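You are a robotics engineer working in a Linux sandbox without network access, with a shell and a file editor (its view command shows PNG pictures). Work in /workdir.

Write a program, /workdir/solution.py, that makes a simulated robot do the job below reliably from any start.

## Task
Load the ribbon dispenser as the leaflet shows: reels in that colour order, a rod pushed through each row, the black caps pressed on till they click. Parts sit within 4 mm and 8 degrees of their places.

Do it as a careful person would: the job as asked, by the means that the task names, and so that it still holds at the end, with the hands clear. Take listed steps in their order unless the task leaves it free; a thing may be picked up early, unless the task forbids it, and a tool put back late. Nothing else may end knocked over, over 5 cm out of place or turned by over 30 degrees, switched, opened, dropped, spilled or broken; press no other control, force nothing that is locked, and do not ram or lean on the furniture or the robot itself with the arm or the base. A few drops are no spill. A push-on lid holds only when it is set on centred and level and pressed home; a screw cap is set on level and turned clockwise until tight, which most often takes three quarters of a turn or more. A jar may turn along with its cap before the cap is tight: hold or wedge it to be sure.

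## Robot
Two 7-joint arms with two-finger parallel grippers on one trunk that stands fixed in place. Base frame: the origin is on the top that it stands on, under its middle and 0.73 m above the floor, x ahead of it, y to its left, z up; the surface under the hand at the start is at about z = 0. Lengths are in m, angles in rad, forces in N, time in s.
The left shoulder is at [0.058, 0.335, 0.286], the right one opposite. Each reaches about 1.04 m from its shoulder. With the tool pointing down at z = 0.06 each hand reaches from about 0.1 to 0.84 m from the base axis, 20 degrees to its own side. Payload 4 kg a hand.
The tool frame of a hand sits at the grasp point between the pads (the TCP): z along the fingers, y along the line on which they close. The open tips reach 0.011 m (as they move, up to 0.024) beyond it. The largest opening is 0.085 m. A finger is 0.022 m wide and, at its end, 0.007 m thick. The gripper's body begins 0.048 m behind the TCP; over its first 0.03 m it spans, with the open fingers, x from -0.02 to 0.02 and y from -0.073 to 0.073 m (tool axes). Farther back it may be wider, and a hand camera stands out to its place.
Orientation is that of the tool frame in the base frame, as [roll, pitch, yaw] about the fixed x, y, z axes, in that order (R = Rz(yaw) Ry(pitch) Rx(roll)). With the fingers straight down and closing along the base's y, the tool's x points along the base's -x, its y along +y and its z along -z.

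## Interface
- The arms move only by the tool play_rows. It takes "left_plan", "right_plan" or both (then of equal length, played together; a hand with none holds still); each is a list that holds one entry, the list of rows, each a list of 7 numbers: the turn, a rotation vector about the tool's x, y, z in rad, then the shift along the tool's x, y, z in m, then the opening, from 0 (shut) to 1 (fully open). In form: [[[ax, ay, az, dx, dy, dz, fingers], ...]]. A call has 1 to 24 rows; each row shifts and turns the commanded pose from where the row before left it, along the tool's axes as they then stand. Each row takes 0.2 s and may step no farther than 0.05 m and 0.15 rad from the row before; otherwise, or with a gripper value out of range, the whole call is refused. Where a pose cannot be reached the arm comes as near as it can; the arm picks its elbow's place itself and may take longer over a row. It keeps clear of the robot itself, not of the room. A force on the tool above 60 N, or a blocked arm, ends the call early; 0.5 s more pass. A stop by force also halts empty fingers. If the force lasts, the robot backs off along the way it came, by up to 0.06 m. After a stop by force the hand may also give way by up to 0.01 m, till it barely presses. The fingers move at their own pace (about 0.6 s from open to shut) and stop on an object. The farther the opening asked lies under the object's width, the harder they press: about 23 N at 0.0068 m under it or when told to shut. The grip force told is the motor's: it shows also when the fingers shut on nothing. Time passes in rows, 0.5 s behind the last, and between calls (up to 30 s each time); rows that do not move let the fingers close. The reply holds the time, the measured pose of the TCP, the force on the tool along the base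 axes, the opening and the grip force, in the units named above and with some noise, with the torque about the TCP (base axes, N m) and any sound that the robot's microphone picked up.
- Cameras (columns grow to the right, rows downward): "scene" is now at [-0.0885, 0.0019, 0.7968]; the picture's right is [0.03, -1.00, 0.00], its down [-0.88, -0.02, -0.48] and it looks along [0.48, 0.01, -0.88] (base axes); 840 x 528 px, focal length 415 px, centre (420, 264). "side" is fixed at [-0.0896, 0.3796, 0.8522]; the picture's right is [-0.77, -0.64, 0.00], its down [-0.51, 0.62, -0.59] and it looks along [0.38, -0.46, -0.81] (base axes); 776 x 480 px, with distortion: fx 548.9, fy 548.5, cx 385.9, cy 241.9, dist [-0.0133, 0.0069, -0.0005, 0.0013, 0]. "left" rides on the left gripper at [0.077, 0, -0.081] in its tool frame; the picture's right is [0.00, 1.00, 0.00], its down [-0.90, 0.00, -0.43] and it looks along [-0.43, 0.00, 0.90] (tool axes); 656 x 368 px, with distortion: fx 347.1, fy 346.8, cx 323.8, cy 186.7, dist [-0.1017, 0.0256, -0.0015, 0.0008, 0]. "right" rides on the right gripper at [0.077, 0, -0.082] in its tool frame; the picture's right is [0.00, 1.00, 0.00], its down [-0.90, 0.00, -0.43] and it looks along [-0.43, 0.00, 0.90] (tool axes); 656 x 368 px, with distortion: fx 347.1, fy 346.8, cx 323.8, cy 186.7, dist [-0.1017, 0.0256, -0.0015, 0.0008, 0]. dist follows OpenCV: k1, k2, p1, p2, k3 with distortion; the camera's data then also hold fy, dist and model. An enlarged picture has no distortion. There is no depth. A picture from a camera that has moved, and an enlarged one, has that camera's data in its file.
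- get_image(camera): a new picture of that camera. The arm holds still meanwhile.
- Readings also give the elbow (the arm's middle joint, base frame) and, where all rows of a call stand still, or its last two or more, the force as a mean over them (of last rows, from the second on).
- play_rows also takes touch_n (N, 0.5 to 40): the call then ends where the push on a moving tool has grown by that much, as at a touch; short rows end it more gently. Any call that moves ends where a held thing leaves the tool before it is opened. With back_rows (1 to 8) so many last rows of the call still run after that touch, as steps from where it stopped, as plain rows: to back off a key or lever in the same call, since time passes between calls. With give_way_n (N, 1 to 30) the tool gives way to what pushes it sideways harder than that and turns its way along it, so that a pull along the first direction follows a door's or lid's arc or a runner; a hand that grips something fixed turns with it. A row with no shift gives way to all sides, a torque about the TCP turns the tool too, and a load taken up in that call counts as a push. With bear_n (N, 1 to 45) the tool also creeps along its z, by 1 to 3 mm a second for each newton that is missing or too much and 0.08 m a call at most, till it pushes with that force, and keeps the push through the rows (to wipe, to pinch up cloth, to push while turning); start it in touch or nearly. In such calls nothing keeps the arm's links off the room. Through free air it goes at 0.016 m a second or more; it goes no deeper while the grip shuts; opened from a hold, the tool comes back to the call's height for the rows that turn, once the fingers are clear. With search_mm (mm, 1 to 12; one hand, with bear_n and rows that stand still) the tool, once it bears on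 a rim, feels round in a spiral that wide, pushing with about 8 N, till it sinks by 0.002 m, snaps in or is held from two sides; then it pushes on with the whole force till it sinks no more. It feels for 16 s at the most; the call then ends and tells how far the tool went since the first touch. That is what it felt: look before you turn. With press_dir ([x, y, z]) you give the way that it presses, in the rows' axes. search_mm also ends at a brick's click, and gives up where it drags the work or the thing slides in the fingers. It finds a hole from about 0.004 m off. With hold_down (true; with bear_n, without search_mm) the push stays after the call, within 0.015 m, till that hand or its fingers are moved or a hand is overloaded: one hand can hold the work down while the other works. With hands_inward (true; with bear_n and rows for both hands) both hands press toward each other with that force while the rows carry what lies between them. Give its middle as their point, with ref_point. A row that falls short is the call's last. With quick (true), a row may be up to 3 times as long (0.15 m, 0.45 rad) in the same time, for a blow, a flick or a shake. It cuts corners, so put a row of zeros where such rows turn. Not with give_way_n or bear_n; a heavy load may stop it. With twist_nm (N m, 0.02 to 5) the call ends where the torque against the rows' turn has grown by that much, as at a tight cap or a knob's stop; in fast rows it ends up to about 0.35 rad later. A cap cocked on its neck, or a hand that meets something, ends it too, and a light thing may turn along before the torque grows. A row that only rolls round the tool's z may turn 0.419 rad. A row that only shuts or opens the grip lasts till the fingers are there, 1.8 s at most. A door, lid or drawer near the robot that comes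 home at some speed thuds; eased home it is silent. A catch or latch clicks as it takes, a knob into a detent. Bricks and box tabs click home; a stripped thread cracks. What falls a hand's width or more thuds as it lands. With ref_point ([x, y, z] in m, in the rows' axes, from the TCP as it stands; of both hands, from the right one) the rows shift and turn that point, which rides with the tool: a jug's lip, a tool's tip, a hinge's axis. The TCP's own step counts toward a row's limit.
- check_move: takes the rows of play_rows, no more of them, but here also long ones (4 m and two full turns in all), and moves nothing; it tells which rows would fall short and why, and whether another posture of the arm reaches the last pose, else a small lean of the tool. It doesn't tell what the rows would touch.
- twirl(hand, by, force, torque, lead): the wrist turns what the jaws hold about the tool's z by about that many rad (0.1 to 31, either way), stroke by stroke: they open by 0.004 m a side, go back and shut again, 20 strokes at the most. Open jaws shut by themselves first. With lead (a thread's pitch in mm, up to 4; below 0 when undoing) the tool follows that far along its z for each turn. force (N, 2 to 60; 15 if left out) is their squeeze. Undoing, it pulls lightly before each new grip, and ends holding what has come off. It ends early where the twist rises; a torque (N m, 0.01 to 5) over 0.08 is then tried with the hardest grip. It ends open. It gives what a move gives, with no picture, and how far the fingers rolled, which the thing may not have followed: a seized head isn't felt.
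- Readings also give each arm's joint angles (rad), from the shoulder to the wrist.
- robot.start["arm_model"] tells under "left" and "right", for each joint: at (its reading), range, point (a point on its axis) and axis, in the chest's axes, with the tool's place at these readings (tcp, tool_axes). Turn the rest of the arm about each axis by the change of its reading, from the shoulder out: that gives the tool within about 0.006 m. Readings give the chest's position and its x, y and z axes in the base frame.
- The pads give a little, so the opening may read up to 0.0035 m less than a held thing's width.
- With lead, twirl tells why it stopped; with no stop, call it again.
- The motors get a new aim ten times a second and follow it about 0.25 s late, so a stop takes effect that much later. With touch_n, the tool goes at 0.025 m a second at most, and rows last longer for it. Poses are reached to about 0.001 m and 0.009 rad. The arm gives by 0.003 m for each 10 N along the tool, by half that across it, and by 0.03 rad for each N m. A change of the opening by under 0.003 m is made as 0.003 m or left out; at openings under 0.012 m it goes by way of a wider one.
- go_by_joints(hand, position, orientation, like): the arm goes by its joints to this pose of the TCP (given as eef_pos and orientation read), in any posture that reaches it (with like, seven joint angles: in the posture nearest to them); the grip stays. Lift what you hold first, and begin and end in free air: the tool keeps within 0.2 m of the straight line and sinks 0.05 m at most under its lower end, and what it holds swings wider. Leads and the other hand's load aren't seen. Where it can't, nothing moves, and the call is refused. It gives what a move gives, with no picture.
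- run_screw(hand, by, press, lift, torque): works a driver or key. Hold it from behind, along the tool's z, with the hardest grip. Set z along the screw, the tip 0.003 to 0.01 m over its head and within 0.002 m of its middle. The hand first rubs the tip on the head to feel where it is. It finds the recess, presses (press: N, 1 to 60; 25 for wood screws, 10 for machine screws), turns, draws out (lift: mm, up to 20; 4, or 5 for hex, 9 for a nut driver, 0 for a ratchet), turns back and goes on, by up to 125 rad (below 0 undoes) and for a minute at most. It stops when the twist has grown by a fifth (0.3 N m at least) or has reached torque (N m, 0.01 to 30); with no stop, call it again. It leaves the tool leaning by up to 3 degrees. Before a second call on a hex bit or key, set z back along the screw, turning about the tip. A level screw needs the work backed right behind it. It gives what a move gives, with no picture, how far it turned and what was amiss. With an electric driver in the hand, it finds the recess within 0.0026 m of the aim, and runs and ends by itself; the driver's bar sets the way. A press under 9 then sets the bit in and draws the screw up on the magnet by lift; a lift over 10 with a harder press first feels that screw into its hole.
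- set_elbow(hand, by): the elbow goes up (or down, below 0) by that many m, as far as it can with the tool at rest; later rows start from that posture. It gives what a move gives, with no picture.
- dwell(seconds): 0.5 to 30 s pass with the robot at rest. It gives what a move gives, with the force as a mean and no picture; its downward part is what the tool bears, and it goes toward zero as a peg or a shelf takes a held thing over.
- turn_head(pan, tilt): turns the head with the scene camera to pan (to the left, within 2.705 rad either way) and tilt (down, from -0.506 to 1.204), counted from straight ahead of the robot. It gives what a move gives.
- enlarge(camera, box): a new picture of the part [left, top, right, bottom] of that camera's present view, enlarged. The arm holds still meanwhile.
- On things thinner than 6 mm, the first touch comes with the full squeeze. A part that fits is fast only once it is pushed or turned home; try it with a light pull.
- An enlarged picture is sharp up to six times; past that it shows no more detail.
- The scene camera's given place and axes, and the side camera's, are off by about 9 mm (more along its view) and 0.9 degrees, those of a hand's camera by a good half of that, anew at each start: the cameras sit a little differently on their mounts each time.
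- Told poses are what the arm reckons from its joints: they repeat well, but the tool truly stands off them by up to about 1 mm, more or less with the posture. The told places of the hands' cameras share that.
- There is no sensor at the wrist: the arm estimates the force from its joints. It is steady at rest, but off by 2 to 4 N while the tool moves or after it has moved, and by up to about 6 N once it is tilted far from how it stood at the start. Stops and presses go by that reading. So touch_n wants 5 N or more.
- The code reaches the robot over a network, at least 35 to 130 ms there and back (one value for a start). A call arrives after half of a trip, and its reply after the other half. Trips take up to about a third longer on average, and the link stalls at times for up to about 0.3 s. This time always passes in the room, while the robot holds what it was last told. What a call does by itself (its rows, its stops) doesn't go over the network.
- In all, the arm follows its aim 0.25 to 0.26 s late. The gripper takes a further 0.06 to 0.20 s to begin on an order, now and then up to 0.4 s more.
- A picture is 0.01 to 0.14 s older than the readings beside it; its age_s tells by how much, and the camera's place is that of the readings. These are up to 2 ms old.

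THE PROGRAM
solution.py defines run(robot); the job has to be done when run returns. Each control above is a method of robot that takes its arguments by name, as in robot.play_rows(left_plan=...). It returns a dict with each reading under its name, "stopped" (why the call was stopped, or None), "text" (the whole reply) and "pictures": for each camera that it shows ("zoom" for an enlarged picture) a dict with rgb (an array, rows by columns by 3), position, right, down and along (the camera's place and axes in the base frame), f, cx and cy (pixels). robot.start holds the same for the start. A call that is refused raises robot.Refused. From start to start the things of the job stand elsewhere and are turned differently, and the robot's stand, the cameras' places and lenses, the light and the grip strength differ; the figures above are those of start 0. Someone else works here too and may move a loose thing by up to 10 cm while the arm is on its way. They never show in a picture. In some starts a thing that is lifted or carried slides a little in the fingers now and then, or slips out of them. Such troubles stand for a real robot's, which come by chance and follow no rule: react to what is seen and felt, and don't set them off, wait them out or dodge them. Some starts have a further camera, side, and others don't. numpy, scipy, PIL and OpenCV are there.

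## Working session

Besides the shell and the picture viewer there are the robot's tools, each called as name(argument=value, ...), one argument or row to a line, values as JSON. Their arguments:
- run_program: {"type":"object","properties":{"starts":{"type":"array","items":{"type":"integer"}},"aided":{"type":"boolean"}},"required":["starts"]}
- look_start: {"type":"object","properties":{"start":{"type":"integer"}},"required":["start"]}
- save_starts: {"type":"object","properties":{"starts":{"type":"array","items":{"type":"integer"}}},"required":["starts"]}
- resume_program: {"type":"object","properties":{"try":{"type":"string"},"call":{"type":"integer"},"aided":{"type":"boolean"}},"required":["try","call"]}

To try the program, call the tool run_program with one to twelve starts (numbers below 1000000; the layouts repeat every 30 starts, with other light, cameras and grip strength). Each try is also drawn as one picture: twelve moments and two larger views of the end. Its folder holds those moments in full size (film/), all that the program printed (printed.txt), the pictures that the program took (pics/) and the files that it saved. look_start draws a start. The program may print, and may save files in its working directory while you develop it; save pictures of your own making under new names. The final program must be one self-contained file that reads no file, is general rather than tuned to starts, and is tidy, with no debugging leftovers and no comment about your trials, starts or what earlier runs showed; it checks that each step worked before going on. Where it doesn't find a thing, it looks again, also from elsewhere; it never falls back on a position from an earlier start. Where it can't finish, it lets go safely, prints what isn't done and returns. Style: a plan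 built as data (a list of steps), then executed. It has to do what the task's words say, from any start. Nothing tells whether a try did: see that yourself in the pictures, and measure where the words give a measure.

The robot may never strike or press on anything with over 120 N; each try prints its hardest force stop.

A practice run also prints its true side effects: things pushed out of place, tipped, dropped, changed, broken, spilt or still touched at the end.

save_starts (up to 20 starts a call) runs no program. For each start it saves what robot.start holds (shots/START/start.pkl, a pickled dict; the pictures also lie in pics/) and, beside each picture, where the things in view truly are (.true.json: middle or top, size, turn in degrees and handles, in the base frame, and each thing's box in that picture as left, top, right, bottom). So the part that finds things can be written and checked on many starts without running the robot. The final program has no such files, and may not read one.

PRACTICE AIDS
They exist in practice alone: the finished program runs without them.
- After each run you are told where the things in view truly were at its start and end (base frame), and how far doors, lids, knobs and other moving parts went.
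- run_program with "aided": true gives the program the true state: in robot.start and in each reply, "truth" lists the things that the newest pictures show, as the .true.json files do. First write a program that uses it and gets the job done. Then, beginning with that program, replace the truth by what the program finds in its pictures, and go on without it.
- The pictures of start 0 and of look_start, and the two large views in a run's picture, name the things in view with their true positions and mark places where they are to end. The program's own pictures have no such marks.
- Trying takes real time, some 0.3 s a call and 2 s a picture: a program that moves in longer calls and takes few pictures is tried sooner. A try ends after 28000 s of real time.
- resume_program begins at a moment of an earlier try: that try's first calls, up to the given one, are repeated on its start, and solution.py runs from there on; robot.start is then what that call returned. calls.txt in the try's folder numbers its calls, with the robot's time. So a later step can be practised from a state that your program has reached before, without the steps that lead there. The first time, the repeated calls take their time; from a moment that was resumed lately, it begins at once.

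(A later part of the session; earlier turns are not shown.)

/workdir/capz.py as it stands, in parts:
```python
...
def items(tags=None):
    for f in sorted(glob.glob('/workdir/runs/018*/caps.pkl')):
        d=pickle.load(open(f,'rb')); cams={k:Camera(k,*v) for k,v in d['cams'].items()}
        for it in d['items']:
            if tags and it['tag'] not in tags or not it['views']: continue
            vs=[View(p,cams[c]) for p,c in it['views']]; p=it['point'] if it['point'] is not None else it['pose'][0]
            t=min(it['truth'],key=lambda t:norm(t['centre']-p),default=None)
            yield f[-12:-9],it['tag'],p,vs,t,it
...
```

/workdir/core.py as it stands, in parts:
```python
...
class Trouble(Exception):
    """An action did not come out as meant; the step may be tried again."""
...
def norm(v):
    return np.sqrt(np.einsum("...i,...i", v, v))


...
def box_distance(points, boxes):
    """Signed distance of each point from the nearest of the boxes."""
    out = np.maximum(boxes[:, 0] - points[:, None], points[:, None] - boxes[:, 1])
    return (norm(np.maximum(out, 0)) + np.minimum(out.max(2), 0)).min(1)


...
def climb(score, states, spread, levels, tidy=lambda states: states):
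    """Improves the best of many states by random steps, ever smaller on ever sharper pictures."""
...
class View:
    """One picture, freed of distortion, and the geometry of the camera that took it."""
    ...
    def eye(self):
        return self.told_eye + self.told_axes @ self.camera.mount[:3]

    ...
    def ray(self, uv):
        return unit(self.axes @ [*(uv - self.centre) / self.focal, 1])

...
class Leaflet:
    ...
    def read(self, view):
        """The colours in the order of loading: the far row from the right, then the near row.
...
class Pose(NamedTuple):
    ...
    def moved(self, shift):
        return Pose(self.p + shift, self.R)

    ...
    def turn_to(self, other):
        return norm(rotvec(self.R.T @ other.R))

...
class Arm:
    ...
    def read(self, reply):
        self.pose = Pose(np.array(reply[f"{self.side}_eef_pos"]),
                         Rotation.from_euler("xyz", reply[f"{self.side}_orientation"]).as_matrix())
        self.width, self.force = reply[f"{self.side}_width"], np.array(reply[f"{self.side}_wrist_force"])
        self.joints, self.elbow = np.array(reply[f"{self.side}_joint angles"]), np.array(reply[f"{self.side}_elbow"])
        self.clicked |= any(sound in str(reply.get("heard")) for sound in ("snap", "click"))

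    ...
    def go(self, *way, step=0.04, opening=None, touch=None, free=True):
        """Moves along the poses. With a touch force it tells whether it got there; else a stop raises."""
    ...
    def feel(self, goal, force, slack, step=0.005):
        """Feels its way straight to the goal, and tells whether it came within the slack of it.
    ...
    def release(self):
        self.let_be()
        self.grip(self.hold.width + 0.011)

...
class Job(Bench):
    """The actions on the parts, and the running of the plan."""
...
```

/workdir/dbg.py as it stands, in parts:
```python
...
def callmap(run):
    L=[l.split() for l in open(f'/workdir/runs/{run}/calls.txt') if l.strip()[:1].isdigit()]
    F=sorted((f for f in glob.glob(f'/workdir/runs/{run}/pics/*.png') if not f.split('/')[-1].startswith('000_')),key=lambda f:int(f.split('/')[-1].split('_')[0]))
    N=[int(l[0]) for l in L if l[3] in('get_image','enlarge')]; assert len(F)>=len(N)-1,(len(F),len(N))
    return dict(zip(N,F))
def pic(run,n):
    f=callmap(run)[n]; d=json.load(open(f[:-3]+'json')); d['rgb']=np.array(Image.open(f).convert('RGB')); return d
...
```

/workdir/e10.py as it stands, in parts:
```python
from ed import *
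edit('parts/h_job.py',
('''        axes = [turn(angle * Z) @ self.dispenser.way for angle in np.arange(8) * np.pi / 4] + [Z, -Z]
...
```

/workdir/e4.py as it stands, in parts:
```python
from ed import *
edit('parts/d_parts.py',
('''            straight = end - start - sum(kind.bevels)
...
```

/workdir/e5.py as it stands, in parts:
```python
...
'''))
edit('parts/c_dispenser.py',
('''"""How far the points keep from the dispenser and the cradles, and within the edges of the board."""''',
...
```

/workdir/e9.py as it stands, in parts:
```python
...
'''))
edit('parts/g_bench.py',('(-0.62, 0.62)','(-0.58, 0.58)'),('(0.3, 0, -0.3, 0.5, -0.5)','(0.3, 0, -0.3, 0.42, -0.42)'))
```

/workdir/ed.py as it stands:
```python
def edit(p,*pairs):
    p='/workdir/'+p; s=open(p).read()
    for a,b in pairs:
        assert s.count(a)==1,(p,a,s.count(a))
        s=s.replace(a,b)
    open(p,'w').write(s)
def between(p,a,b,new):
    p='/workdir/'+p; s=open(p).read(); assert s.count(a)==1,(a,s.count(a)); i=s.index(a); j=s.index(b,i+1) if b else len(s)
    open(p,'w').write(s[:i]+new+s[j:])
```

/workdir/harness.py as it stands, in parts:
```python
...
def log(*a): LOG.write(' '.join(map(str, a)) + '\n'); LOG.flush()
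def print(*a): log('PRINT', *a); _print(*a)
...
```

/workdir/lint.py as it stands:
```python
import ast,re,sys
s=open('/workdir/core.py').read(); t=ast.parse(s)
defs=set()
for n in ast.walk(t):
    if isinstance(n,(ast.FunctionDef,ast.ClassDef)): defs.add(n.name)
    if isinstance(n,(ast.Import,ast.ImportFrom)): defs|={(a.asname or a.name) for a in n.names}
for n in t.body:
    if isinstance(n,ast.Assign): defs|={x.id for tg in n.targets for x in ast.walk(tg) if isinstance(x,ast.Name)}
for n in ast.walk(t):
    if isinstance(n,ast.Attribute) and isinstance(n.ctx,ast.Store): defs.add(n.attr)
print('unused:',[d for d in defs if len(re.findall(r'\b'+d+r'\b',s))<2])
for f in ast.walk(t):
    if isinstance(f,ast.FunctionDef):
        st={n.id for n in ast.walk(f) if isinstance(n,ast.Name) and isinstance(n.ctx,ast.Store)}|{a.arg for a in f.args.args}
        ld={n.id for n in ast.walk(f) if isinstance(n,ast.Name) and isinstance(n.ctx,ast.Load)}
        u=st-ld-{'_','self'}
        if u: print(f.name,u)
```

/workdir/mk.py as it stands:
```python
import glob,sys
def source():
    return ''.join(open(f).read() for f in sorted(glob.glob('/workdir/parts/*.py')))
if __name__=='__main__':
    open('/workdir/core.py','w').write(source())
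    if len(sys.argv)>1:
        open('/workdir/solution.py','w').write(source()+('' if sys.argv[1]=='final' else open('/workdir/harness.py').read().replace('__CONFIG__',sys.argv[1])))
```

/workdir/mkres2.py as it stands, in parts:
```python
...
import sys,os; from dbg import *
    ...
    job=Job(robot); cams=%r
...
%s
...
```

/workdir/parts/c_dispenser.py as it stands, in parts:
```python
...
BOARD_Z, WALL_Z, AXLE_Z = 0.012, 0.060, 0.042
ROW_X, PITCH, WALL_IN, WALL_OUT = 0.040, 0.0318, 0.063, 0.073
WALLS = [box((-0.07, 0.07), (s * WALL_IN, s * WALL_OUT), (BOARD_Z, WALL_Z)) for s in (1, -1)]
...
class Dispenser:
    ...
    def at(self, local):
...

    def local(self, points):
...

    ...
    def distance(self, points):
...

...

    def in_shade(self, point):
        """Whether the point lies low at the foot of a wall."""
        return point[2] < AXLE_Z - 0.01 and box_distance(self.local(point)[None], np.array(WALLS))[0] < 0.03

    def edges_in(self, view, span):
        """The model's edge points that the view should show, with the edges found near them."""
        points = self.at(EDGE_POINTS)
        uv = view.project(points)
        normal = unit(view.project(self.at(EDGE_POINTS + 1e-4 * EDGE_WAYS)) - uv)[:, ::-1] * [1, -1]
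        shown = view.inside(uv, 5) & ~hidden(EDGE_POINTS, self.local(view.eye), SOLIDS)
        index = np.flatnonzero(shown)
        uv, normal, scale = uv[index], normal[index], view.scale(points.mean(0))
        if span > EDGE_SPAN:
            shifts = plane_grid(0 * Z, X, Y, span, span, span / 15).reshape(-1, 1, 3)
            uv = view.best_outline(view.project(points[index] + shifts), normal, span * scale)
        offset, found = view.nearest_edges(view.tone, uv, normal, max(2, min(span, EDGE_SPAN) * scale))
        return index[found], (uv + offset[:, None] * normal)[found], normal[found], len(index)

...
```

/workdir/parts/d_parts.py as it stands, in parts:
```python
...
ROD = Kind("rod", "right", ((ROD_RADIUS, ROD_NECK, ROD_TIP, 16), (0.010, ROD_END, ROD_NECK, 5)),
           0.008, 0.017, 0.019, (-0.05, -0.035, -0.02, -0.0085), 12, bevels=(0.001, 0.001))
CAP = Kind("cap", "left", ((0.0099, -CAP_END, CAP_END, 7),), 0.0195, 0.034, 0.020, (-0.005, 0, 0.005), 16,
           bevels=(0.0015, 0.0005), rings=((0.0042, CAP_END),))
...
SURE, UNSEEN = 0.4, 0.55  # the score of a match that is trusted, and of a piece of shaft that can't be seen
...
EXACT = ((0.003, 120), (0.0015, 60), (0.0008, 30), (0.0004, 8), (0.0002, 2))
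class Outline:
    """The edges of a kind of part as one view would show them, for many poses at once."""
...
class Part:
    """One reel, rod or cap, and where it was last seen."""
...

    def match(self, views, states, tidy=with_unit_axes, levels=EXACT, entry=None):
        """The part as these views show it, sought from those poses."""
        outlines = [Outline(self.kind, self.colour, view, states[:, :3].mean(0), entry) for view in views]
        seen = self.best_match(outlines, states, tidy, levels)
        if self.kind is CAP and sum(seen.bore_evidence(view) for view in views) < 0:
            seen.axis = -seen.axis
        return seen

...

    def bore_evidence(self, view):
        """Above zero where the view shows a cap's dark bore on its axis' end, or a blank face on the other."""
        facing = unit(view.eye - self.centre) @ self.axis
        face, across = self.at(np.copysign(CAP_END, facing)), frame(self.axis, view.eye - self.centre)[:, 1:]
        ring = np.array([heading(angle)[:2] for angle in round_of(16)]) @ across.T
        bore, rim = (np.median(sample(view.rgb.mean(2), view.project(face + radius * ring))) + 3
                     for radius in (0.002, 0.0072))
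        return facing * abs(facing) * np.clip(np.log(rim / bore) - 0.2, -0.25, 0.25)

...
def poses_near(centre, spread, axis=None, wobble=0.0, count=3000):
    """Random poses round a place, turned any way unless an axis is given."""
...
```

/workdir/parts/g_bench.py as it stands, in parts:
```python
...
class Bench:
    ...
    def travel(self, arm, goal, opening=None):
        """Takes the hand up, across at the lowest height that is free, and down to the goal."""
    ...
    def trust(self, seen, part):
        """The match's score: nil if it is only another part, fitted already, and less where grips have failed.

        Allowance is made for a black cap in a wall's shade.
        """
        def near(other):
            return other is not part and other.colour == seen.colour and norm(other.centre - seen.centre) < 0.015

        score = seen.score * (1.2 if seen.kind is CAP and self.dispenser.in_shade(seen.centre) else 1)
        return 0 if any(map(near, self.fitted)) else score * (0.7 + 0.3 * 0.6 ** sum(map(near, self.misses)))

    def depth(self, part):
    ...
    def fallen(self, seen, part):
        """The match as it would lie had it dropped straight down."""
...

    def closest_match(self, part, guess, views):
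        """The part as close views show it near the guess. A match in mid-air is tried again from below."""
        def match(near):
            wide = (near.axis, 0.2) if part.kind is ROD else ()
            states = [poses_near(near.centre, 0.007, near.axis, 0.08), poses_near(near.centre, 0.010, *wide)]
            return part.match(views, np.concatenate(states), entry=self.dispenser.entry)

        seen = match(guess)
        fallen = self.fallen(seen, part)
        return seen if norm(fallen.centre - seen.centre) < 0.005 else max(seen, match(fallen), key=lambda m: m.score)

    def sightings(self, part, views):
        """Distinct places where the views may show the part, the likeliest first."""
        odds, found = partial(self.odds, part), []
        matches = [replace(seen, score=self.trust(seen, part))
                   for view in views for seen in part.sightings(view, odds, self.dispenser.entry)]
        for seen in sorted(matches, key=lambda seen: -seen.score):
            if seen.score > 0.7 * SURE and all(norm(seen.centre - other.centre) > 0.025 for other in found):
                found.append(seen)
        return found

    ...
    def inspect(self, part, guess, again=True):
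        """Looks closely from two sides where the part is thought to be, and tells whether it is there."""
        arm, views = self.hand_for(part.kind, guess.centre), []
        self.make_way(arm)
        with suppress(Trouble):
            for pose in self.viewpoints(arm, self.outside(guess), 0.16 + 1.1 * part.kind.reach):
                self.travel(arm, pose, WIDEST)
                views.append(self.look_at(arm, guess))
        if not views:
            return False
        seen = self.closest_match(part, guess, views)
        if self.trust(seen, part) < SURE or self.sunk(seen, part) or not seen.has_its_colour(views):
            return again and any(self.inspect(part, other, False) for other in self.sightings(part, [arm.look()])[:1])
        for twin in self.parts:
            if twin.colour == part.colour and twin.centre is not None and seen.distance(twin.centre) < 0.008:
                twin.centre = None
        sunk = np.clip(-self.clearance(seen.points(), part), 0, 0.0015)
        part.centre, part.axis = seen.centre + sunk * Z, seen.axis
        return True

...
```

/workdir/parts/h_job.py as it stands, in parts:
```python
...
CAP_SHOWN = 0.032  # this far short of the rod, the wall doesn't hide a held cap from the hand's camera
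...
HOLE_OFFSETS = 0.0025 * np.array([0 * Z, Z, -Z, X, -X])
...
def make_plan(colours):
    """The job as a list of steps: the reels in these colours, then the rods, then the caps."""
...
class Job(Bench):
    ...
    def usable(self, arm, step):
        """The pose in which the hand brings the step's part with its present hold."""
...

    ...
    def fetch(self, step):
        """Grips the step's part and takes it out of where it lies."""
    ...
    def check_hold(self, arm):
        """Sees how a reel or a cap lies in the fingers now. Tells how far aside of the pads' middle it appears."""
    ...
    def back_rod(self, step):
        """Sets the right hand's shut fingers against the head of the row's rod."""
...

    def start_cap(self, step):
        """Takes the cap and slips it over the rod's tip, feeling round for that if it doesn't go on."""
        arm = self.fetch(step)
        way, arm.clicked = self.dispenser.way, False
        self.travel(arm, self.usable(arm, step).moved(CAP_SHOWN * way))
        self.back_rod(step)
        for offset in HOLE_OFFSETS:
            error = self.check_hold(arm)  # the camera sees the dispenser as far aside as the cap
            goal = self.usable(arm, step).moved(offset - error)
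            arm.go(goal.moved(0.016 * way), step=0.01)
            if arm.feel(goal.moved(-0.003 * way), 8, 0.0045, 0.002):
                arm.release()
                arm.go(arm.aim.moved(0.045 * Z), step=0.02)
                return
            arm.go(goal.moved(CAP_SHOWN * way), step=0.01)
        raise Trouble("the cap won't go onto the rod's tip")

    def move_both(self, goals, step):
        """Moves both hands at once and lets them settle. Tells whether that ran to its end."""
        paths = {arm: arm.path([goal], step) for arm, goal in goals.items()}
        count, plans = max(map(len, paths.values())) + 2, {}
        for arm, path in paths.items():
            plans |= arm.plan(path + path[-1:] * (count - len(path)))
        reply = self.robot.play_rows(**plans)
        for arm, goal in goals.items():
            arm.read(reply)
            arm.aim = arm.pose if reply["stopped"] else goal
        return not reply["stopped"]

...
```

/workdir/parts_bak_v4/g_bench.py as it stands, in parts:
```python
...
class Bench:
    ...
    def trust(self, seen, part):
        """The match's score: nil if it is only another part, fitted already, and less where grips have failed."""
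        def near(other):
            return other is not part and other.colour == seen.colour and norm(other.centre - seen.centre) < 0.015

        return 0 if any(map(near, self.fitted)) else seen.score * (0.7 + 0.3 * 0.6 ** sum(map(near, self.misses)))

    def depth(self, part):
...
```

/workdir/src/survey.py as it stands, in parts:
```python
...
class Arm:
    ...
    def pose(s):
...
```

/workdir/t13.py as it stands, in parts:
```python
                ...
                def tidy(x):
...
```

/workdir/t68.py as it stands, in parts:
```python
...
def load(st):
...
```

View /workdir/v.png

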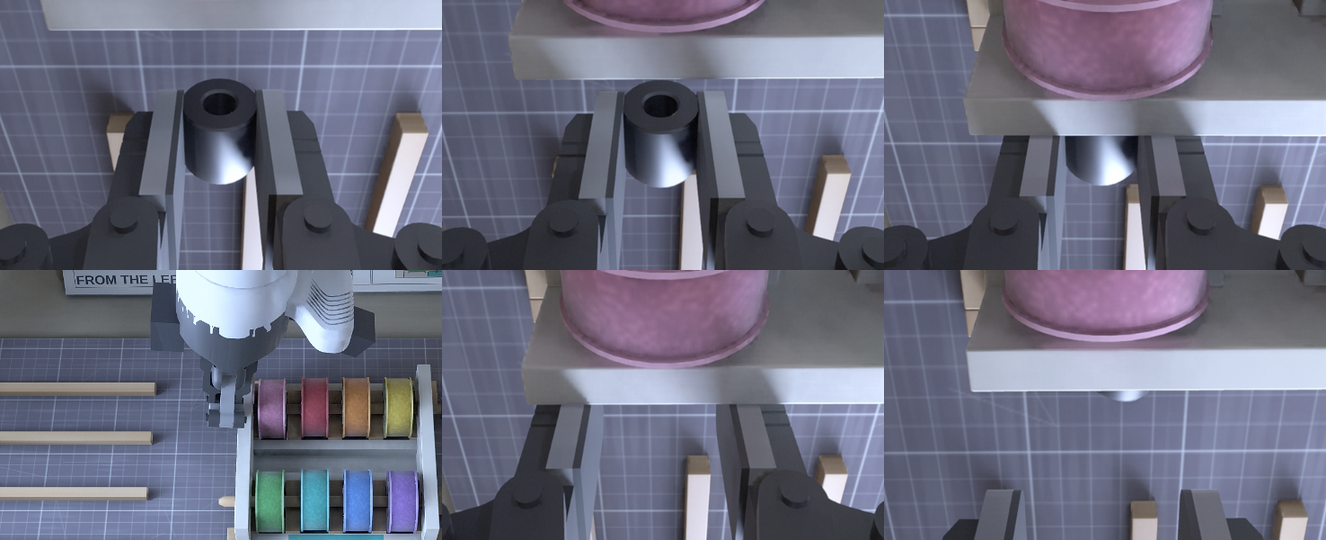

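```bash
cd /workdir; python3 - <<'E'
from ed import *
between('parts/d_parts.py','    def match(self, views','    def bore_evidence','''    def match(self, views, states, tidy=with_unit_axes, levels=EXACT, entry=None, solids=()):
        """The part as these views show it, sought from those poses. A cap is tried both ways round."""
        outlines = [Outline(self.kind, self.colour, view, states[:, :3].mean(0), entry) for view in views]
        seen = self.best_match(outlines, states, tidy, levels, solids)
        if self.kind is not CAP:
            return seen
        other = self.best_match(outlines, poses_near(seen.centre, 0.0015, -seen.axis, 0.1), tidy, levels[2:], solids)
        return max(seen, other, key=lambda cap: cap.score + sum(map(cap.bore_evidence, views)))

    def best_match(self, outlines, states, tidy, levels, solids=()):
        """The best pose for these outlines that has its middle clear of the solids."""
        def score(states, coarseness):
            inside = sum(solid.distance(states[:, :3]) < 0.005 for solid in solids)
            return np.mean([outline.score(states, coarseness) for outline in outlines], 0) - inside

        state, value = climb(score, tidy(states), np.repeat([1, 1.3 / self.kind.reach], 3), levels, tidy)
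        return Part(self.kind, self.colour, state[:3], state[3:], value)

''')
edit('parts/g_bench.py',
('''        """The match's score: nil if it is only another part, fitted already, and less where grips have failed.

        Allowance is made for a black cap in a wall's shade.
        """
''','''        """The match's score: nil if it is only another part, fitted already, and less where grips have failed."""
'''),
('''        score = seen.score * (1.2 if seen.kind is CAP and self.dispenser.in_shade(seen.centre) else 1)
        return 0 if any(map(near, self.fitted)) else score * (0.7 + 0.3 * 0.6 ** sum(map(near, self.misses)))
''','''        return 0 if any(map(near, self.fitted)) else seen.score * (0.7 + 0.3 * 0.6 ** sum(map(near, self.misses)))
'''),
('''        if self.trust(seen, part) < SURE or self.sunk''','''        least = SURE * (0.8 if part.kind is CAP and self.dispenser.in_shade(seen.centre) else 1)
        if self.trust(seen, part) < least or self.sunk'''))
between('parts/g_bench.py','    def closest_match','    def sightings','''    def closest_match(self, part, guess, views):
        """The part as close views show it near the guess. In mid-air or on a rod's tip, it is sought below too."""
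        solids = [self.dispenser, *(other for other in self.fitted if other is not part and other.kind is not ROD)]

        def match(near):
            wide = (near.axis, 0.2) if part.kind is ROD else ()
            states = [poses_near(near.centre, 0.007, near.axis, 0.08), poses_near(near.centre, 0.010, *wide)]
            return part.match(views, np.concatenate(states), entry=self.dispenser.entry,
                              solids=() if part.kind is ROD else solids)

        seen = match(guess)
        on_tip = self.dispenser.on_tip(guess.centre)
        below = replace(guess, centre=guess.centre - 0.02 * Z) if on_tip else self.fallen(seen, part)
        return seen if norm(below.centre - seen.centre) < 0.005 else max(seen, match(below), key=lambda m: m.score)

''')
edit('parts/c_dispenser.py',
('''        """Whether the point lies low at the foot of a wall."""
        return point[2] < AXLE_Z - 0.01 and box_distance(self.local(point)[None], np.array(WALLS))[0] < 0.03
''','''        """Whether the point lies at the outer foot of a wall, where a black cap shows less."""
        x, y, z = abs(self.local(point))
        return x < 0.07 and WALL_OUT < y < WALL_OUT + 0.03 and z < AXLE_Z - 0.01
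'''))
between('parts/h_job.py','    def start_cap','    def move_both','''    def slip_on(self, step, goal):
        """Moves the held cap to the goal while the rod is backed, and tells whether it went over the tip.

        A cap that misses pushes the rod and the right hand before it, so only the hands' closing in counts.
        """
        (left, right), way = self.arms.values(), self.dispenser.way
        self.back_rod(step)
        span = (goal.p - right.pose.p) @ way
        left.go(goal.moved(0.016 * way), step=0.01)
        left.feel(goal.moved(-0.003 * way), 8, 0.005, 0.002)
        right.read(self.robot.dwell(seconds=0.5))
        right.aim = right.pose
        return (left.pose.p - right.pose.p) @ way < span + 0.0035

    def start_cap(self, step):
        """Takes the cap and slips it over the rod's tip, feeling round for that if it doesn't go on."""
        arm = self.fetch(step)
        way, arm.clicked = self.dispenser.way, False
        for offset in (0 * Z, *HOLE_OFFSETS):
            self.travel(arm, self.usable(arm, step).moved(CAP_SHOWN * way))
            error = self.check_hold(arm)  # the camera sees the dispenser as far aside as the cap
            goal = self.usable(arm, step).moved(offset - error)
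            if goal.turn_to(arm.aim) < 0.5:
                if self.slip_on(step, goal):
                    arm.release()
                    arm.go(arm.aim.moved(0.045 * Z), step=0.02)
                    return
                arm.go(goal.moved(CAP_SHOWN * way), step=0.01)
        raise Trouble("the cap won't go onto the rod's tip")

''')
E
python3 mk.py; awk 'length>120' parts/*.py; python3 lint.py
cat > t69.py <<'E'
from dbg import *
import sys
from multiprocessing import Pool
class B(Bench):
    def __init__(s,F,caps):
        s.dispenser=F; s.leaflet=None; s.misses=[]
        plan=make_plan('yellow orange red pink purple blue teal green'.split()); s.parts=[p.part for p in plan]; s.fitted=[]
        for p in plan[:10+caps]: p.part.centre,p.part.axis=F.at(p.place),p.sense*F.way; s.fitted.append(p.part)
        s.cap=plan[11].part
def one(a):
    r,key,n,m,caps,true=a; cams,F=pickle.load(open(key,'rb')); b=B(F,caps)
    V=[View(pic(r,k),cams['left']) for k in (n,m)]
    A=np.zeros((3,3)); c=np.zeros(3)
    for v in V:
        d=v.ray(v.size/2); P=np.eye(3)-np.outer(d,d); A+=P; c+=P@v.eye
    g=np.linalg.solve(A,c)
    s=b.closest_match(b.cap,Part(CAP,'black',g,-Y),V)
    return n,g,s,norm(s.centre-true)<.005,b.sunk(s,b.cap),F.in_shade(s.centre),F.local(s.centre),norm(g-true)
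if __name__=='__main__':
    jobs=[]
    for r,key,lo,hi,true in (('068_start101102','c101102.pkl',370,int(sys.argv[1]),[.3234,.0753,.021]),('062_start91266','c91266.pkl',475,int(sys.argv[2]),[.2407,-.030,.0205])):
        M=callmap(r); names={n:f.split('_')[-1][:-4] for n,f in M.items()}; Zs=[n for n in sorted(M) if lo<n<hi and names[n]=='zoom' and names.get(n-1)=='left']
        k=0
        while k<len(Zs)-1:
            n,m=Zs[k:k+2]
            if m-n<=7 and not any(n<j<m-1 for j in M) and not 390<n<430: jobs.append((r,key,n,m,int(n>430),np.array(true))); k+=2
            else: k+=1
    print(len(jobs))
    R=Pool(4).map(one,jobs)
    for n,g,s,t,sunk,sh,l,d in R:
        if t or d<.035 or (s.score>.28 and not sunk): print(n,'guess',g*1000,'%.2f'%s.score,'local',l*1000,np.round(s.axis,1).tolist(),'TRUE'*bool(t),'sunk'*bool(sunk),'shade'*bool(sh))
E
time timeout 550 python3 t69.py 1000 800
```

```text
unused: ['run']
79
372 guess [325.   67.9  36. ] 0.42 local [37.4 94.6 21. ] [-0.1, -1.0, -0.0] TRUE  shade
382 guess [207.  160.5  28. ] 0.33 local [-53.5 161.1  19.4] [0.0, 1.0, 0.1]   
440 guess [331.8  65.9  27.8] 0.29 local [46.  78.7 28.3] [-0.1, -1.0, 0.2]  sunk shade
451 guess [ 310.4 -104.7   27.9] 0.38 local [ 19.8 -93.6  37.6] [-0.0, 0.9, 0.4]   
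471 guess [286.4  70.9  27.9] 0.34 local [34.3 85.3 24.2] [-0.0, -1.0, -0.1]   shade
479 guess [346.1 -53.7  27.9] 0.29 local [ 73.1 -17.   47.8] [-0.9, -0.0, -0.3]   
486 guess [ 312.1 -105.7   27.6] 0.38 local [ 20.1 -94.1  38.7] [0.0, 0.9, 0.4]   
510 guess [281.3 291.2  27.4] 0.37 local [  0.4 269.1  42. ] [0.0, 1.0, 0.0]   
543 guess [ 305.2 -103.    28.1] 0.37 local [ 19.9 -93.3  37.8] [-0.0, 0.9, 0.4]   
550 guess [ 263.  -103.4   28.3] 0.29 local [-15.8 -88.4  26. ] [-0.0, 0.9, 0.4]   shade
570 guess [322.3 -80.5  27.8] 0.43 local [ 62.5 -85.5  42.1] [-0.0, 1.0, -0.2]   
579 guess [358.5 131.4  27.8] 0.29 local [ 86.9 188.7  19.7] [-0.0, 1.0, 0.1]   
587 guess [288.2  52.9  27.9] 0.32 local [ 2.1 49.9 38.1] [0.0, 1.0, -0.2]   
611 guess [ 220.4 -113.    27.8] 0.32 local [-66.  -94.7  20.2] [-0.0, 0.9, 0.4]   shade
635 guess [ 287.  -104.2   27.7] 0.38 local [ 20.2 -92.7  35.6] [-0.0, 0.9, 0.4]   
642 guess [359.2 -65.2  28.1] 0.30 local [ 76.4 -51.7  42.4] [0.0, 1.0, 0.1]   
723 guess [331.6  66.1  27.9] 0.33 local [36.9 94.4 20.9] [0.1, 1.0, -0.0] TRUE  shade
741 guess [ 310.4 -104.9   27.7] 0.38 local [ 20.  -94.   38.4] [-0.0, 0.9, 0.4]   
779 guess [331.4  58.4  27.9] 0.31 local [45.9 81.4 28.3] [-0.0, -1.0, 0.1]   shade
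819 guess [314.6  59.1  27.8] 0.29 local [48.  81.2 27.7] [-0.0, -1.0, 0.0]   shade
830 guess [ 310.  -103.6   27.6] 0.34 local [ 19.9 -93.7  38.5] [-0.0, 0.9, 0.4]   
851 guess [ 270.2 -106.1   23.1] 0.33 local [-15.6 -86.7  20.8] [-0.0, 0.9, 0.4]   shade
873 guess [331.6  65.9  27.8] 0.34 local [36.9 94.4 21.1] [-0.1, -1.0, 0.0] TRUE  shade
891 guess [ 310.6 -104.8   28. ] 0.38 local [ 20.  -93.9  38.3] [-0.0, 0.9, 0.4]   
911 guess [424.3 -82.4  27.8] 0.45 local [191.3 -44.3  14.7] [-0.1, 1.0, -0.2]   
936 guess [477.3 -63.8  15.9] 0.38 local [216.9 -45.7  24.3] [-0.8, 0.0, -0.6]   
950 guess [331.6  66.   28. ] 0.34 local [37.  94.6 21. ] [-0.1, -1.0, -0.0] TRUE  shade
979 guess [351.1  81.   27.5] 0.41 local [43.7 95.  17.3] [0.0, -1.0, -0.3]  sunk shade
478 guess [242.3 -30.2  35.8] 0.38 local [-41.8  90.2  20.6] [0.1, -1.0, -0.0] TRUE  shade
564 guess [358.4 222.5  28. ] 0.35 local [ 88.2 314.7  18.3] [0.0, 1.0, 0.0]   
590 guess [362.5 221.2  27.7] 0.35 local [ 88.3 312.7  18.3] [-0.0, 1.0, 0.0]   
597 guess [372.9 183.4  27.9] 0.31 local [ 56.6 284.1  39.3] [-0.0, 1.0, 0.0]   
684 guess [ 248.  -188.7   27.8] 0.46 local [-19.3 -91.3  41.6] [0.0, -0.9, -0.3]   
691 guess [ 232.1 -111.8   27.4] 0.29 local [-78.9 -11.3  32.7] [-0.0, 1.0, 0.1]   
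772 guess [ 313.8 -180.6   27.8] 0.44 local [  3.3 -49.7  44.6] [-0.0, -1.0, 0.0]   
real	0m56.211s
user	1m44.117s
sys	0m6.357s
```

```bash
cd /workdir; python3 - <<'E'
from ed import *
between('parts/c_dispenser.py','    def in_shade','    def edges_in','''    def under_tips(self, point):
        """Whether the point lies below the rods' tips, where a black cap shows less in the wall's shade."""
        x, y, z = self.local(point)
        return abs(x) < 0.07 and WALL_OUT < y < WALL_OUT + 0.03 and z < AXLE_Z - 0.01

''')
edit('parts/g_bench.py',('self.dispenser.in_shade(','self.dispenser.under_tips('))
E
python3 mk.py; awk 'length>120' parts/*.py
cat > x3.py <<'E'
_slip = Job.slip_on
MISSES = {'far': [0.005 * Z, -0.005 * X], 'near': [-0.005 * Z, 0.0035 * Z, 0.006 * X]}
def slip(s, step, goal):
    off = MISSES[step.row].pop(0) if MISSES[step.row] else 0 * Z
    r = _slip(s, step, goal.moved(off)); L, R = s.arms.values()
    log('   SLIP', off * 1000, r, 'L-goal %.1f' % ((L.pose.p - goal.p)[1] * 1000), 'R %.1f' % (R.pose.p[1] * 1000)); return r
Job.slip_on = slip
E
python3 mkres2.py 101102 'job.track_dispenser()
for s in plan[:10]: job.note_done(s); s.tries=1
job.execute(plan); print("pressed")' x3.py
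```

```text
(no output)
```

resume_program(
  try="068_start101102",
  call=302,
)

```text
start 101102: the program ran to its end; ended at 911 s after 241 calls; force stops 0; side effects: none; picture: runs/072_start101102/film.png
truly, at the start (base frame, m): green ribbon reel middle [0.242, 0.296, 0.036], turned 0.0 degrees; teal ribbon reel middle [0.337, 0.14, 0.036], turned 0.0 degrees; blue ribbon reel middle [0.242, 0.192, 0.036], turned 0.0 degrees; purple ribbon reel middle [0.337, 0.244, 0.036], turned 0.0 degrees; wooden rod middle [0.203, -0.238, 0.027], turned -157.0 degrees; pink ribbon reel middle [0.242, 0.244, 0.036], turned 0.0 degrees; red ribbon reel middle [0.337, 0.296, 0.036], turned 0.0 degrees; orange ribbon reel middle [0.242, 0.14, 0.036], turned 0.0 degrees; yellow ribbon reel middle [0.337, 0.192, 0.036], turned 0.0 degrees; wooden rod middle [0.161, -0.238, 0.027], turned -157.0 degrees; black end cap middle [0.172, 0.104, 0.022], turned 0.0 degrees; black end cap middle [0.172, 0.159, 0.022], turned 0.0 degrees; ribbon leaflet middle [0.558, 0.0, 0.133], turned -89.0 degrees; ribbon dispenser middle [0.285, -0.02, 0.036], turned -90.0 degrees; ribbon work board middle [0.275, -0.02, 0.013], turned -90.0 degrees
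truly, at the end (base frame, m): green ribbon reel middle [0.244, 0.029, 0.042], turned 180.0 degrees; teal ribbon reel middle [0.245, -0.004, 0.042], turned 0.0 degrees; blue ribbon reel middle [0.245, -0.035, 0.042], turned 180.0 degrees; purple ribbon reel middle [0.245, -0.067, 0.042], turned 180.0 degrees; wooden rod middle [0.325, -0.025, 0.041], turned -180.0 degrees; pink ribbon reel middle [0.324, 0.029, 0.042], turned 180.0 degrees; red ribbon reel middle [0.326, -0.004, 0.042], turned 0.0 degrees; orange ribbon reel middle [0.326, -0.035, 0.042], turned 0.0 degrees; yellow ribbon reel middle [0.325, -0.067, 0.042], turned 0.0 degrees; wooden rod middle [0.245, -0.025, 0.041], turned -180.0 degrees; black end cap middle [0.325, 0.064, 0.041], turned 180.0 degrees; black end cap middle [0.244, 0.064, 0.041], turned 0.0 degrees
pressed
```

```bash
cd /workdir; grep -v 'squeeze\|sightings\|shows_done\|  fit' runs/072_start101102/log.txt | cut -c1-150
```

```text
STEP black cap of the far row try 1 call 5 t 530.0 real 3 cpu 1
   inspect [11, 15] black cap score 0.64 at [172.3 105.2  19.8] axis [0.02, -1.0, 0.04] 
   GRASP black cap axis [1.0, -0.0, -0.0] tilt 0.11 room 3.4
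   feel left 18 calls 1 True [-0.1 -0.1 -0.3] F [-0.5  0.4  0.9] w 34.5
   check_hold [24] black cap score 0.54 at [326.5  99.2  41.8] axis [-0.0, -1.0, 0.03] 
   feel right 27 calls 1 True [-0.9 -0.3 -0.1] F [-0.2  0.9  1.2] w 0.0
   feel right 28 calls 1 True [-0.2 -4.9 -0.3] F [-0.5 -1.3  1.6] w 0.0
   feel left 30 calls 7 True [0.  3.6 0. ] F [-2.   3.   1.1] w 19.6
   SLIP [0. 0. 5.] False L-goal 0.6 R -143.8
   check_hold [41] black cap score 0.51 at [327.2  99.5  40.4] axis [-0.0, -1.0, 0.0] 
   feel right 43 calls 1 True [0.3 0.6 0.6] F [-0.9  0.4  1. ] w 0.0
   feel right 44 calls 1 True [ 0.2 -5.1  0.2] F [-1.1 -1.1  1.7] w 0.0
   feel left 46 calls 7 True [0.4 4.3 0.5] F [-0.6  1.2 -0.5] w 19.1
   SLIP [-5. -0. -0.] False L-goal 1.3 R -143.7
   check_hold [57] black cap score 0.55 at [326.2  98.5  41.2] axis [-0.01, -1.0, 0.01] 
   feel right 59 calls 1 True [-0.2  0.4  0.3] F [ 0.1  0.4 -0.2] w 0.0
   feel right 60 calls 1 True [-0.6 -5.2 -0.1] F [-0.6 -1.1  0.5] w 0.0
   feel left 62 calls 5 True [0.7 5.  0.8] F [-1.4  2.4 -0.1] w 19.1
   SLIP [0. 0. 0.] False L-goal 2.0 R -142.3
   check_hold [71] black cap score 0.52 at [326.3  98.8  41.2] axis [-0.0, -1.0, 0.0] 
   feel right 73 calls 1 True [0.5 0.4 0.1] F [-0.7 -0.4  1.2] w 0.0
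   feel right 74 calls 1 True [-0.2 -5.1  0.4] F [-0.9 -1.6  1.6] w 0.0
   feel left 76 calls 3 False [-0.7  9.6 -0.8] F [-0.9  0.5 -0.7] w 19.1
   SLIP [0. 0. 0.] False L-goal 6.6 R -138.1
   check_hold [84] black cap score 0.55 at [327.5  99.8  41.8] axis [-0.0, -1.0, 0.01] 
   feel right 86 calls 1 True [ 0.1 -0.3  0.6] F [-0.4 -1.2  0. ] w 0.0
   feel right 87 calls 1 True [ 0.5 -5.1  0.3] F [ 1.2 -0.9  1. ] w 0.0
   feel left 89 calls 7 True [0.2 4.5 0.1] F [-0.9  1.9 -0.7] w 19.1
   SLIP [0. 0. 0.] False L-goal 1.5 R -143.6
   check_hold [100] black cap score 0.55 at [327.4  99.1  42.2] axis [0.0, -1.0, 0.01] 
   feel right 102 calls 1 True [-0.3  0.   0. ] F [-1.1  0.3  0.6] w 0.0
   feel right 103 calls 1 True [-0.5 -5.  -0.3] F [-1.5 -0.6  0.4] w 0.0
   feel left 105 calls 3 True [0.8 1.1 0.4] F [ 0.9  4.6 -0.1] w 19.1
   SLIP [0. 0. 0.] True L-goal -1.9 R -136.8
   feel left 112 calls 1 True [-0.4 -0.5 -0.2] F [-0.9  1.8  0.2] w 0.0
   feel left 113 calls 1 True [-0.2  0.1 -0.1] F [-1.7  4.7  0.1] w 0.0
   call 118 heard snap stopped None
STEP black cap of the near row try 1 call 128 t 733.7 real 197 cpu 15
   inspect [132, 136] black cap score 0.66 at [172.6 159.7  21.7] axis [0.01, -1.0, 0.04] 
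   GRASP black cap axis [1.0, 0.0, -0.2] tilt 0.15 room 3.4
   feel left 139 calls 1 True [-0.4 -0.2  0. ] F [-2.1  2.1 -0.4] w 34.0
   check_hold [145] black cap score 0.53 at [246.3  98.3  43. ] axis [-0.01, -1.0, 0.0] 
   feel right 148 calls 1 True [-0.2 -0.1  0.8] F [-0.7 -0.5 -0.2] w 0.0
   feel right 149 calls 1 True [ 0.5 -5.   0.5] F [ 0.6 -0.3  0.9] w 0.0
   feel left 151 calls 9 True [0.1 3.9 0. ] F [0.  8.6 1. ] w 19.6
   SLIP [-0. -0. -5.] False L-goal 0.9 R -142.9
   check_hold [164] black cap score 0.58 at [247.9  99.6  41.2] axis [-0.0, -1.0, 0.01] 
   feel right 166 calls 1 True [-0.3  1.5  0.5] F [-0.3  1.2  1.3] w 0.0
   feel right 167 calls 1 True [ 0.5 -5.2  0.8] F [ 0.  -0.6  0.2] w 0.0
   feel left 169 calls 7 False [-0.4  5.4 -0.1] F [-2.7  3.6  0.2] w 19.6
   SLIP [0.  0.  3.5] False L-goal 2.4 R -141.4
   check_hold [180] black cap score 0.56 at [247.6  98.4  42. ] axis [-0.0, -1.0, 0.01] 
   feel right 182 calls 1 True [-1.1  0.5 -0. ] F [-0.4  0.5  1.5] w 0.0
   feel right 183 calls 1 True [-0.1 -5.1  0.1] F [-0.8 -1.2  0.3] w 0.0
   feel left 185 calls 7 True [-0.2  4.4  0.5] F [-0.9  3.3 -1. ] w 19.6
   SLIP [6. 0. 0.] False L-goal 1.4 R -141.8
   check_hold [196] black cap score 0.54 at [247.5  99.   42.4] axis [-0.0, -1.0, 0.0] 
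   feel right 198 calls 1 True [-0.5 -0.2 -0.2] F [-0.3  1.   1. ] w 0.0
   feel right 199 calls 1 True [ 0.2 -4.9  0.2] F [ 0.4 -1.3  1.4] w 0.0
   feel left 201 calls 7 True [-0.4  4.8 -0.6] F [-1.5  2.9 -1.4] w 19.6
   SLIP [0. 0. 0.] False L-goal 1.8 R -142.0
   check_hold [213] black cap score 0.55 at [246.7  98.8  42.2] axis [-0.0, -1.0, 0.0] 
   feel right 215 calls 1 True [-0.1 -0.1  0.1] F [-0.3  1.3  0.5] w 0.0
   feel right 216 calls 1 True [ 0.8 -5.2  0. ] F [ 0.7 -0.2  0.9] w 0.0
   feel left 218 calls 1 True [-1.1  1.6  0.5] F [-4.5  6.7  0.9] w 19.6
   SLIP [0. 0. 0.] True L-goal -1.4 R -135.2
   feel left 223 calls 1 True [-0.1  0.  -0.2] F [-2.4  2.3  1. ] w 0.0
   feel left 224 calls 1 True [ 0.   1.8 -0.1] F [-0.2  5.6  0.5] w 0.0
   call 229 heard snap stopped None
PRINT pressed
END calls 241 t 911.1 real 383
```

```bash
cd /workdir; python3 mkres2.py 101102 'job.track_dispenser()
for s in plan[:10]: job.note_done(s); s.tries=1
s=plan[10]; s.tries=1; s.part.centre=job.dispenser.at(s.brought); s.part.axis=-job.dispenser.way
job.execute(plan); print("pressed")'
```

```text
(no output)
```

resume_program(
  try="068_start101102",
  call=366,
)

```text
start 101102: the program ran to its end; ended at 810 s after 102 calls; force stops 0; side effects: none; picture: runs/073_start101102/film.png
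truly, at the start (base frame, m): green ribbon reel middle [0.242, 0.296, 0.036], turned 0.0 degrees; teal ribbon reel middle [0.337, 0.14, 0.036], turned 0.0 degrees; blue ribbon reel middle [0.242, 0.192, 0.036], turned 0.0 degrees; purple ribbon reel middle [0.337, 0.244, 0.036], turned 0.0 degrees; wooden rod middle [0.203, -0.238, 0.027], turned -157.0 degrees; pink ribbon reel middle [0.242, 0.244, 0.036], turned 0.0 degrees; red ribbon reel middle [0.337, 0.296, 0.036], turned 0.0 degrees; orange ribbon reel middle [0.242, 0.14, 0.036], turned 0.0 degrees; yellow ribbon reel middle [0.337, 0.192, 0.036], turned 0.0 degrees; wooden rod middle [0.161, -0.238, 0.027], turned -157.0 degrees; black end cap middle [0.172, 0.104, 0.022], turned 0.0 degrees; black end cap middle [0.172, 0.159, 0.022], turned 0.0 degrees; ribbon leaflet middle [0.558, 0.0, 0.133], turned -89.0 degrees; ribbon dispenser middle [0.285, -0.02, 0.036], turned -90.0 degrees; ribbon work board middle [0.275, -0.02, 0.013], turned -90.0 degrees
truly, at the end (base frame, m): green ribbon reel middle [0.245, 0.028, 0.042], turned 180.0 degrees; teal ribbon reel middle [0.245, -0.004, 0.042], turned 0.0 degrees; blue ribbon reel middle [0.245, -0.035, 0.042], turned 180.0 degrees; purple ribbon reel middle [0.245, -0.067, 0.042], turned -180.0 degrees; wooden rod middle [0.325, -0.025, 0.041], turned -180.0 degrees; pink ribbon reel middle [0.324, 0.028, 0.042], turned 180.0 degrees; red ribbon reel middle [0.326, -0.004, 0.042], turned 0.0 degrees; orange ribbon reel middle [0.326, -0.035, 0.042], turned 0.0 degrees; yellow ribbon reel middle [0.325, -0.067, 0.042], turned 0.0 degrees; wooden rod middle [0.245, -0.025, 0.041], turned -180.0 degrees; black end cap middle [0.244, 0.064, 0.041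], turned 0.0 degrees; black end cap middle [0.324, 0.064, 0.041], turned 0.0 degrees
pressed
```

```bash
cd /workdir; grep -v 'squeeze\|shows_done\|  fit\|feel right' runs/073_start101102/log.txt | cut -c1-150;  python3 mkres2.py 101102 'job.track_dispenser()
for s in plan[:11]: job.note_done(s); s.tries=1
plan[11].tries=7
job.execute(plan); print("pressed")'
```

```text
STEP black cap of the far row try 2 call 5 t 648.0 real 3 cpu 1
   ELBOW call 12 left [289.9 294.9 637. ] [228.2 246.  662.1]
   inspect [9, 15] black cap score 0.44 at [323.2  75.5  20.7] axis [-0.11, -0.99, -0.01] 
   inspect [9, 15] black cap score 0.42 at [323.2  75.5  20.7] axis [-0.11, -0.99, -0.01] 
   GRASP black cap axis [1.0, -0.0, 0.0] tilt 0.01 room 4.2
   feel left 19 calls 1 True [-0.4 -0.2  0.2] F [-2.2  0.6 -0.2] w 34.0
   check_hold [26] black cap score 0.59 at [326.8  98.8  45.7] axis [-0.01, -1.0, 0.06] 
   feel left 32 calls 1 True [-0.6  1.9 -0.8] F [-0.6  5.4  0.2] w 19.6
   feel left 37 calls 1 True [-0.  -0.  -0.8] F [-0.6  1.5  0.8] w 0.0
   feel left 38 calls 1 True [-0.3  1.  -0.5] F [-1.3  6.9  0.6] w 0.0
   call 44 heard snap stopped None
STEP black cap of the near row try 1 call 54 t 730.4 real 65 cpu 4
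   sightings [55, 56] black cap 0.54[169 105  28] 0.42[235 -23  28] 0.41[235   9  28] 0.38[235 -56  28]
   sightings [55, 56] black cap 0.55[169 104  28] 0.43[235 -16  28] 0.41[235   9  28] 0.36[ 157 -182   28]
   inspect [60, 64] black cap score 0.67 at [172.6 105.2  20.5] axis [-0.01, -1.0, 0.03] 
   GRASP black cap axis [1.0, -0.0, -0.0] tilt 0.11 room 4.2
   feel left 67 calls 1 True [ 0.3 -0.4 -0.2] F [-0.5  1.4  0.9] w 34.5
   check_hold [73] black cap score 0.54 at [245.4  98.5  42.3] axis [0.0, -1.0, 0.02] 
   feel left 79 calls 1 True [-0.4  0.9 -0. ] F [-1.1  4.4  0.2] w 19.6
   feel left 84 calls 1 True [-0.  -0.2  0. ] F [-0.8  1.8  0.7] w 0.0
   feel left 85 calls 1 True [-0.6  1.8 -0.1] F [-2.1  4.7  0. ] w 0.0
   call 90 heard snap stopped None
PRINT pressed
END calls 102 t 809.4 real 150
```

resume_program(
  try="068_start101102",
  call=434,
)

```text
start 101102: the program ran to its end; ended at 1641 s after 553 calls; force stops 0; side effects: none; picture: runs/074_start101102/film.png
truly, at the start (base frame, m): green ribbon reel middle [0.242, 0.296, 0.036], turned 0.0 degrees; teal ribbon reel middle [0.337, 0.14, 0.036], turned 0.0 degrees; blue ribbon reel middle [0.242, 0.192, 0.036], turned 0.0 degrees; purple ribbon reel middle [0.337, 0.244, 0.036], turned 0.0 degrees; wooden rod middle [0.203, -0.238, 0.027], turned -157.0 degrees; pink ribbon reel middle [0.242, 0.244, 0.036], turned 0.0 degrees; red ribbon reel middle [0.337, 0.296, 0.036], turned 0.0 degrees; orange ribbon reel middle [0.242, 0.14, 0.036], turned 0.0 degrees; yellow ribbon reel middle [0.337, 0.192, 0.036], turned 0.0 degrees; wooden rod middle [0.161, -0.238, 0.027], turned -157.0 degrees; black end cap middle [0.172, 0.104, 0.022], turned 0.0 degrees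; black end cap middle [0.172, 0.159, 0.022], turned 0.0 degrees; ribbon leaflet middle [0.558, 0.0, 0.133], turned -89.0 degrees; ribbon dispenser middle [0.285, -0.02, 0.036], turned -90.0 degrees; ribbon work board middle [0.275, -0.02, 0.013], turned -90.0 degrees
truly, at the end (base frame, m): green ribbon reel middle [0.245, 0.028, 0.042], turned 180.0 degrees; teal ribbon reel middle [0.245, -0.004, 0.042], turned 0.0 degrees; blue ribbon reel middle [0.245, -0.035, 0.042], turned 180.0 degrees; purple ribbon reel middle [0.245, -0.067, 0.042], turned -180.0 degrees; wooden rod middle [0.325, -0.025, 0.041], turned 180.0 degrees; pink ribbon reel middle [0.324, 0.028, 0.042], turned 180.0 degrees; red ribbon reel middle [0.326, -0.004, 0.042], turned 0.0 degrees; orange ribbon reel middle [0.326, -0.035, 0.042], turned 0.0 degrees; yellow ribbon reel middle [0.325, -0.067, 0.042], turned 0.0 degrees; wooden rod middle [0.245, -0.025, 0.041], turned -180.0 degrees; black end cap middle [0.325, 0.064, 0.041], turned 180.0 degrees; black end cap middle [0.244, 0.064, 0.041], turned -180.0 degrees
black cap of the near row: the black cap is nowhere to be seen
black cap of the near row: the fingers did not shut on the black cap as they should
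pressed
```

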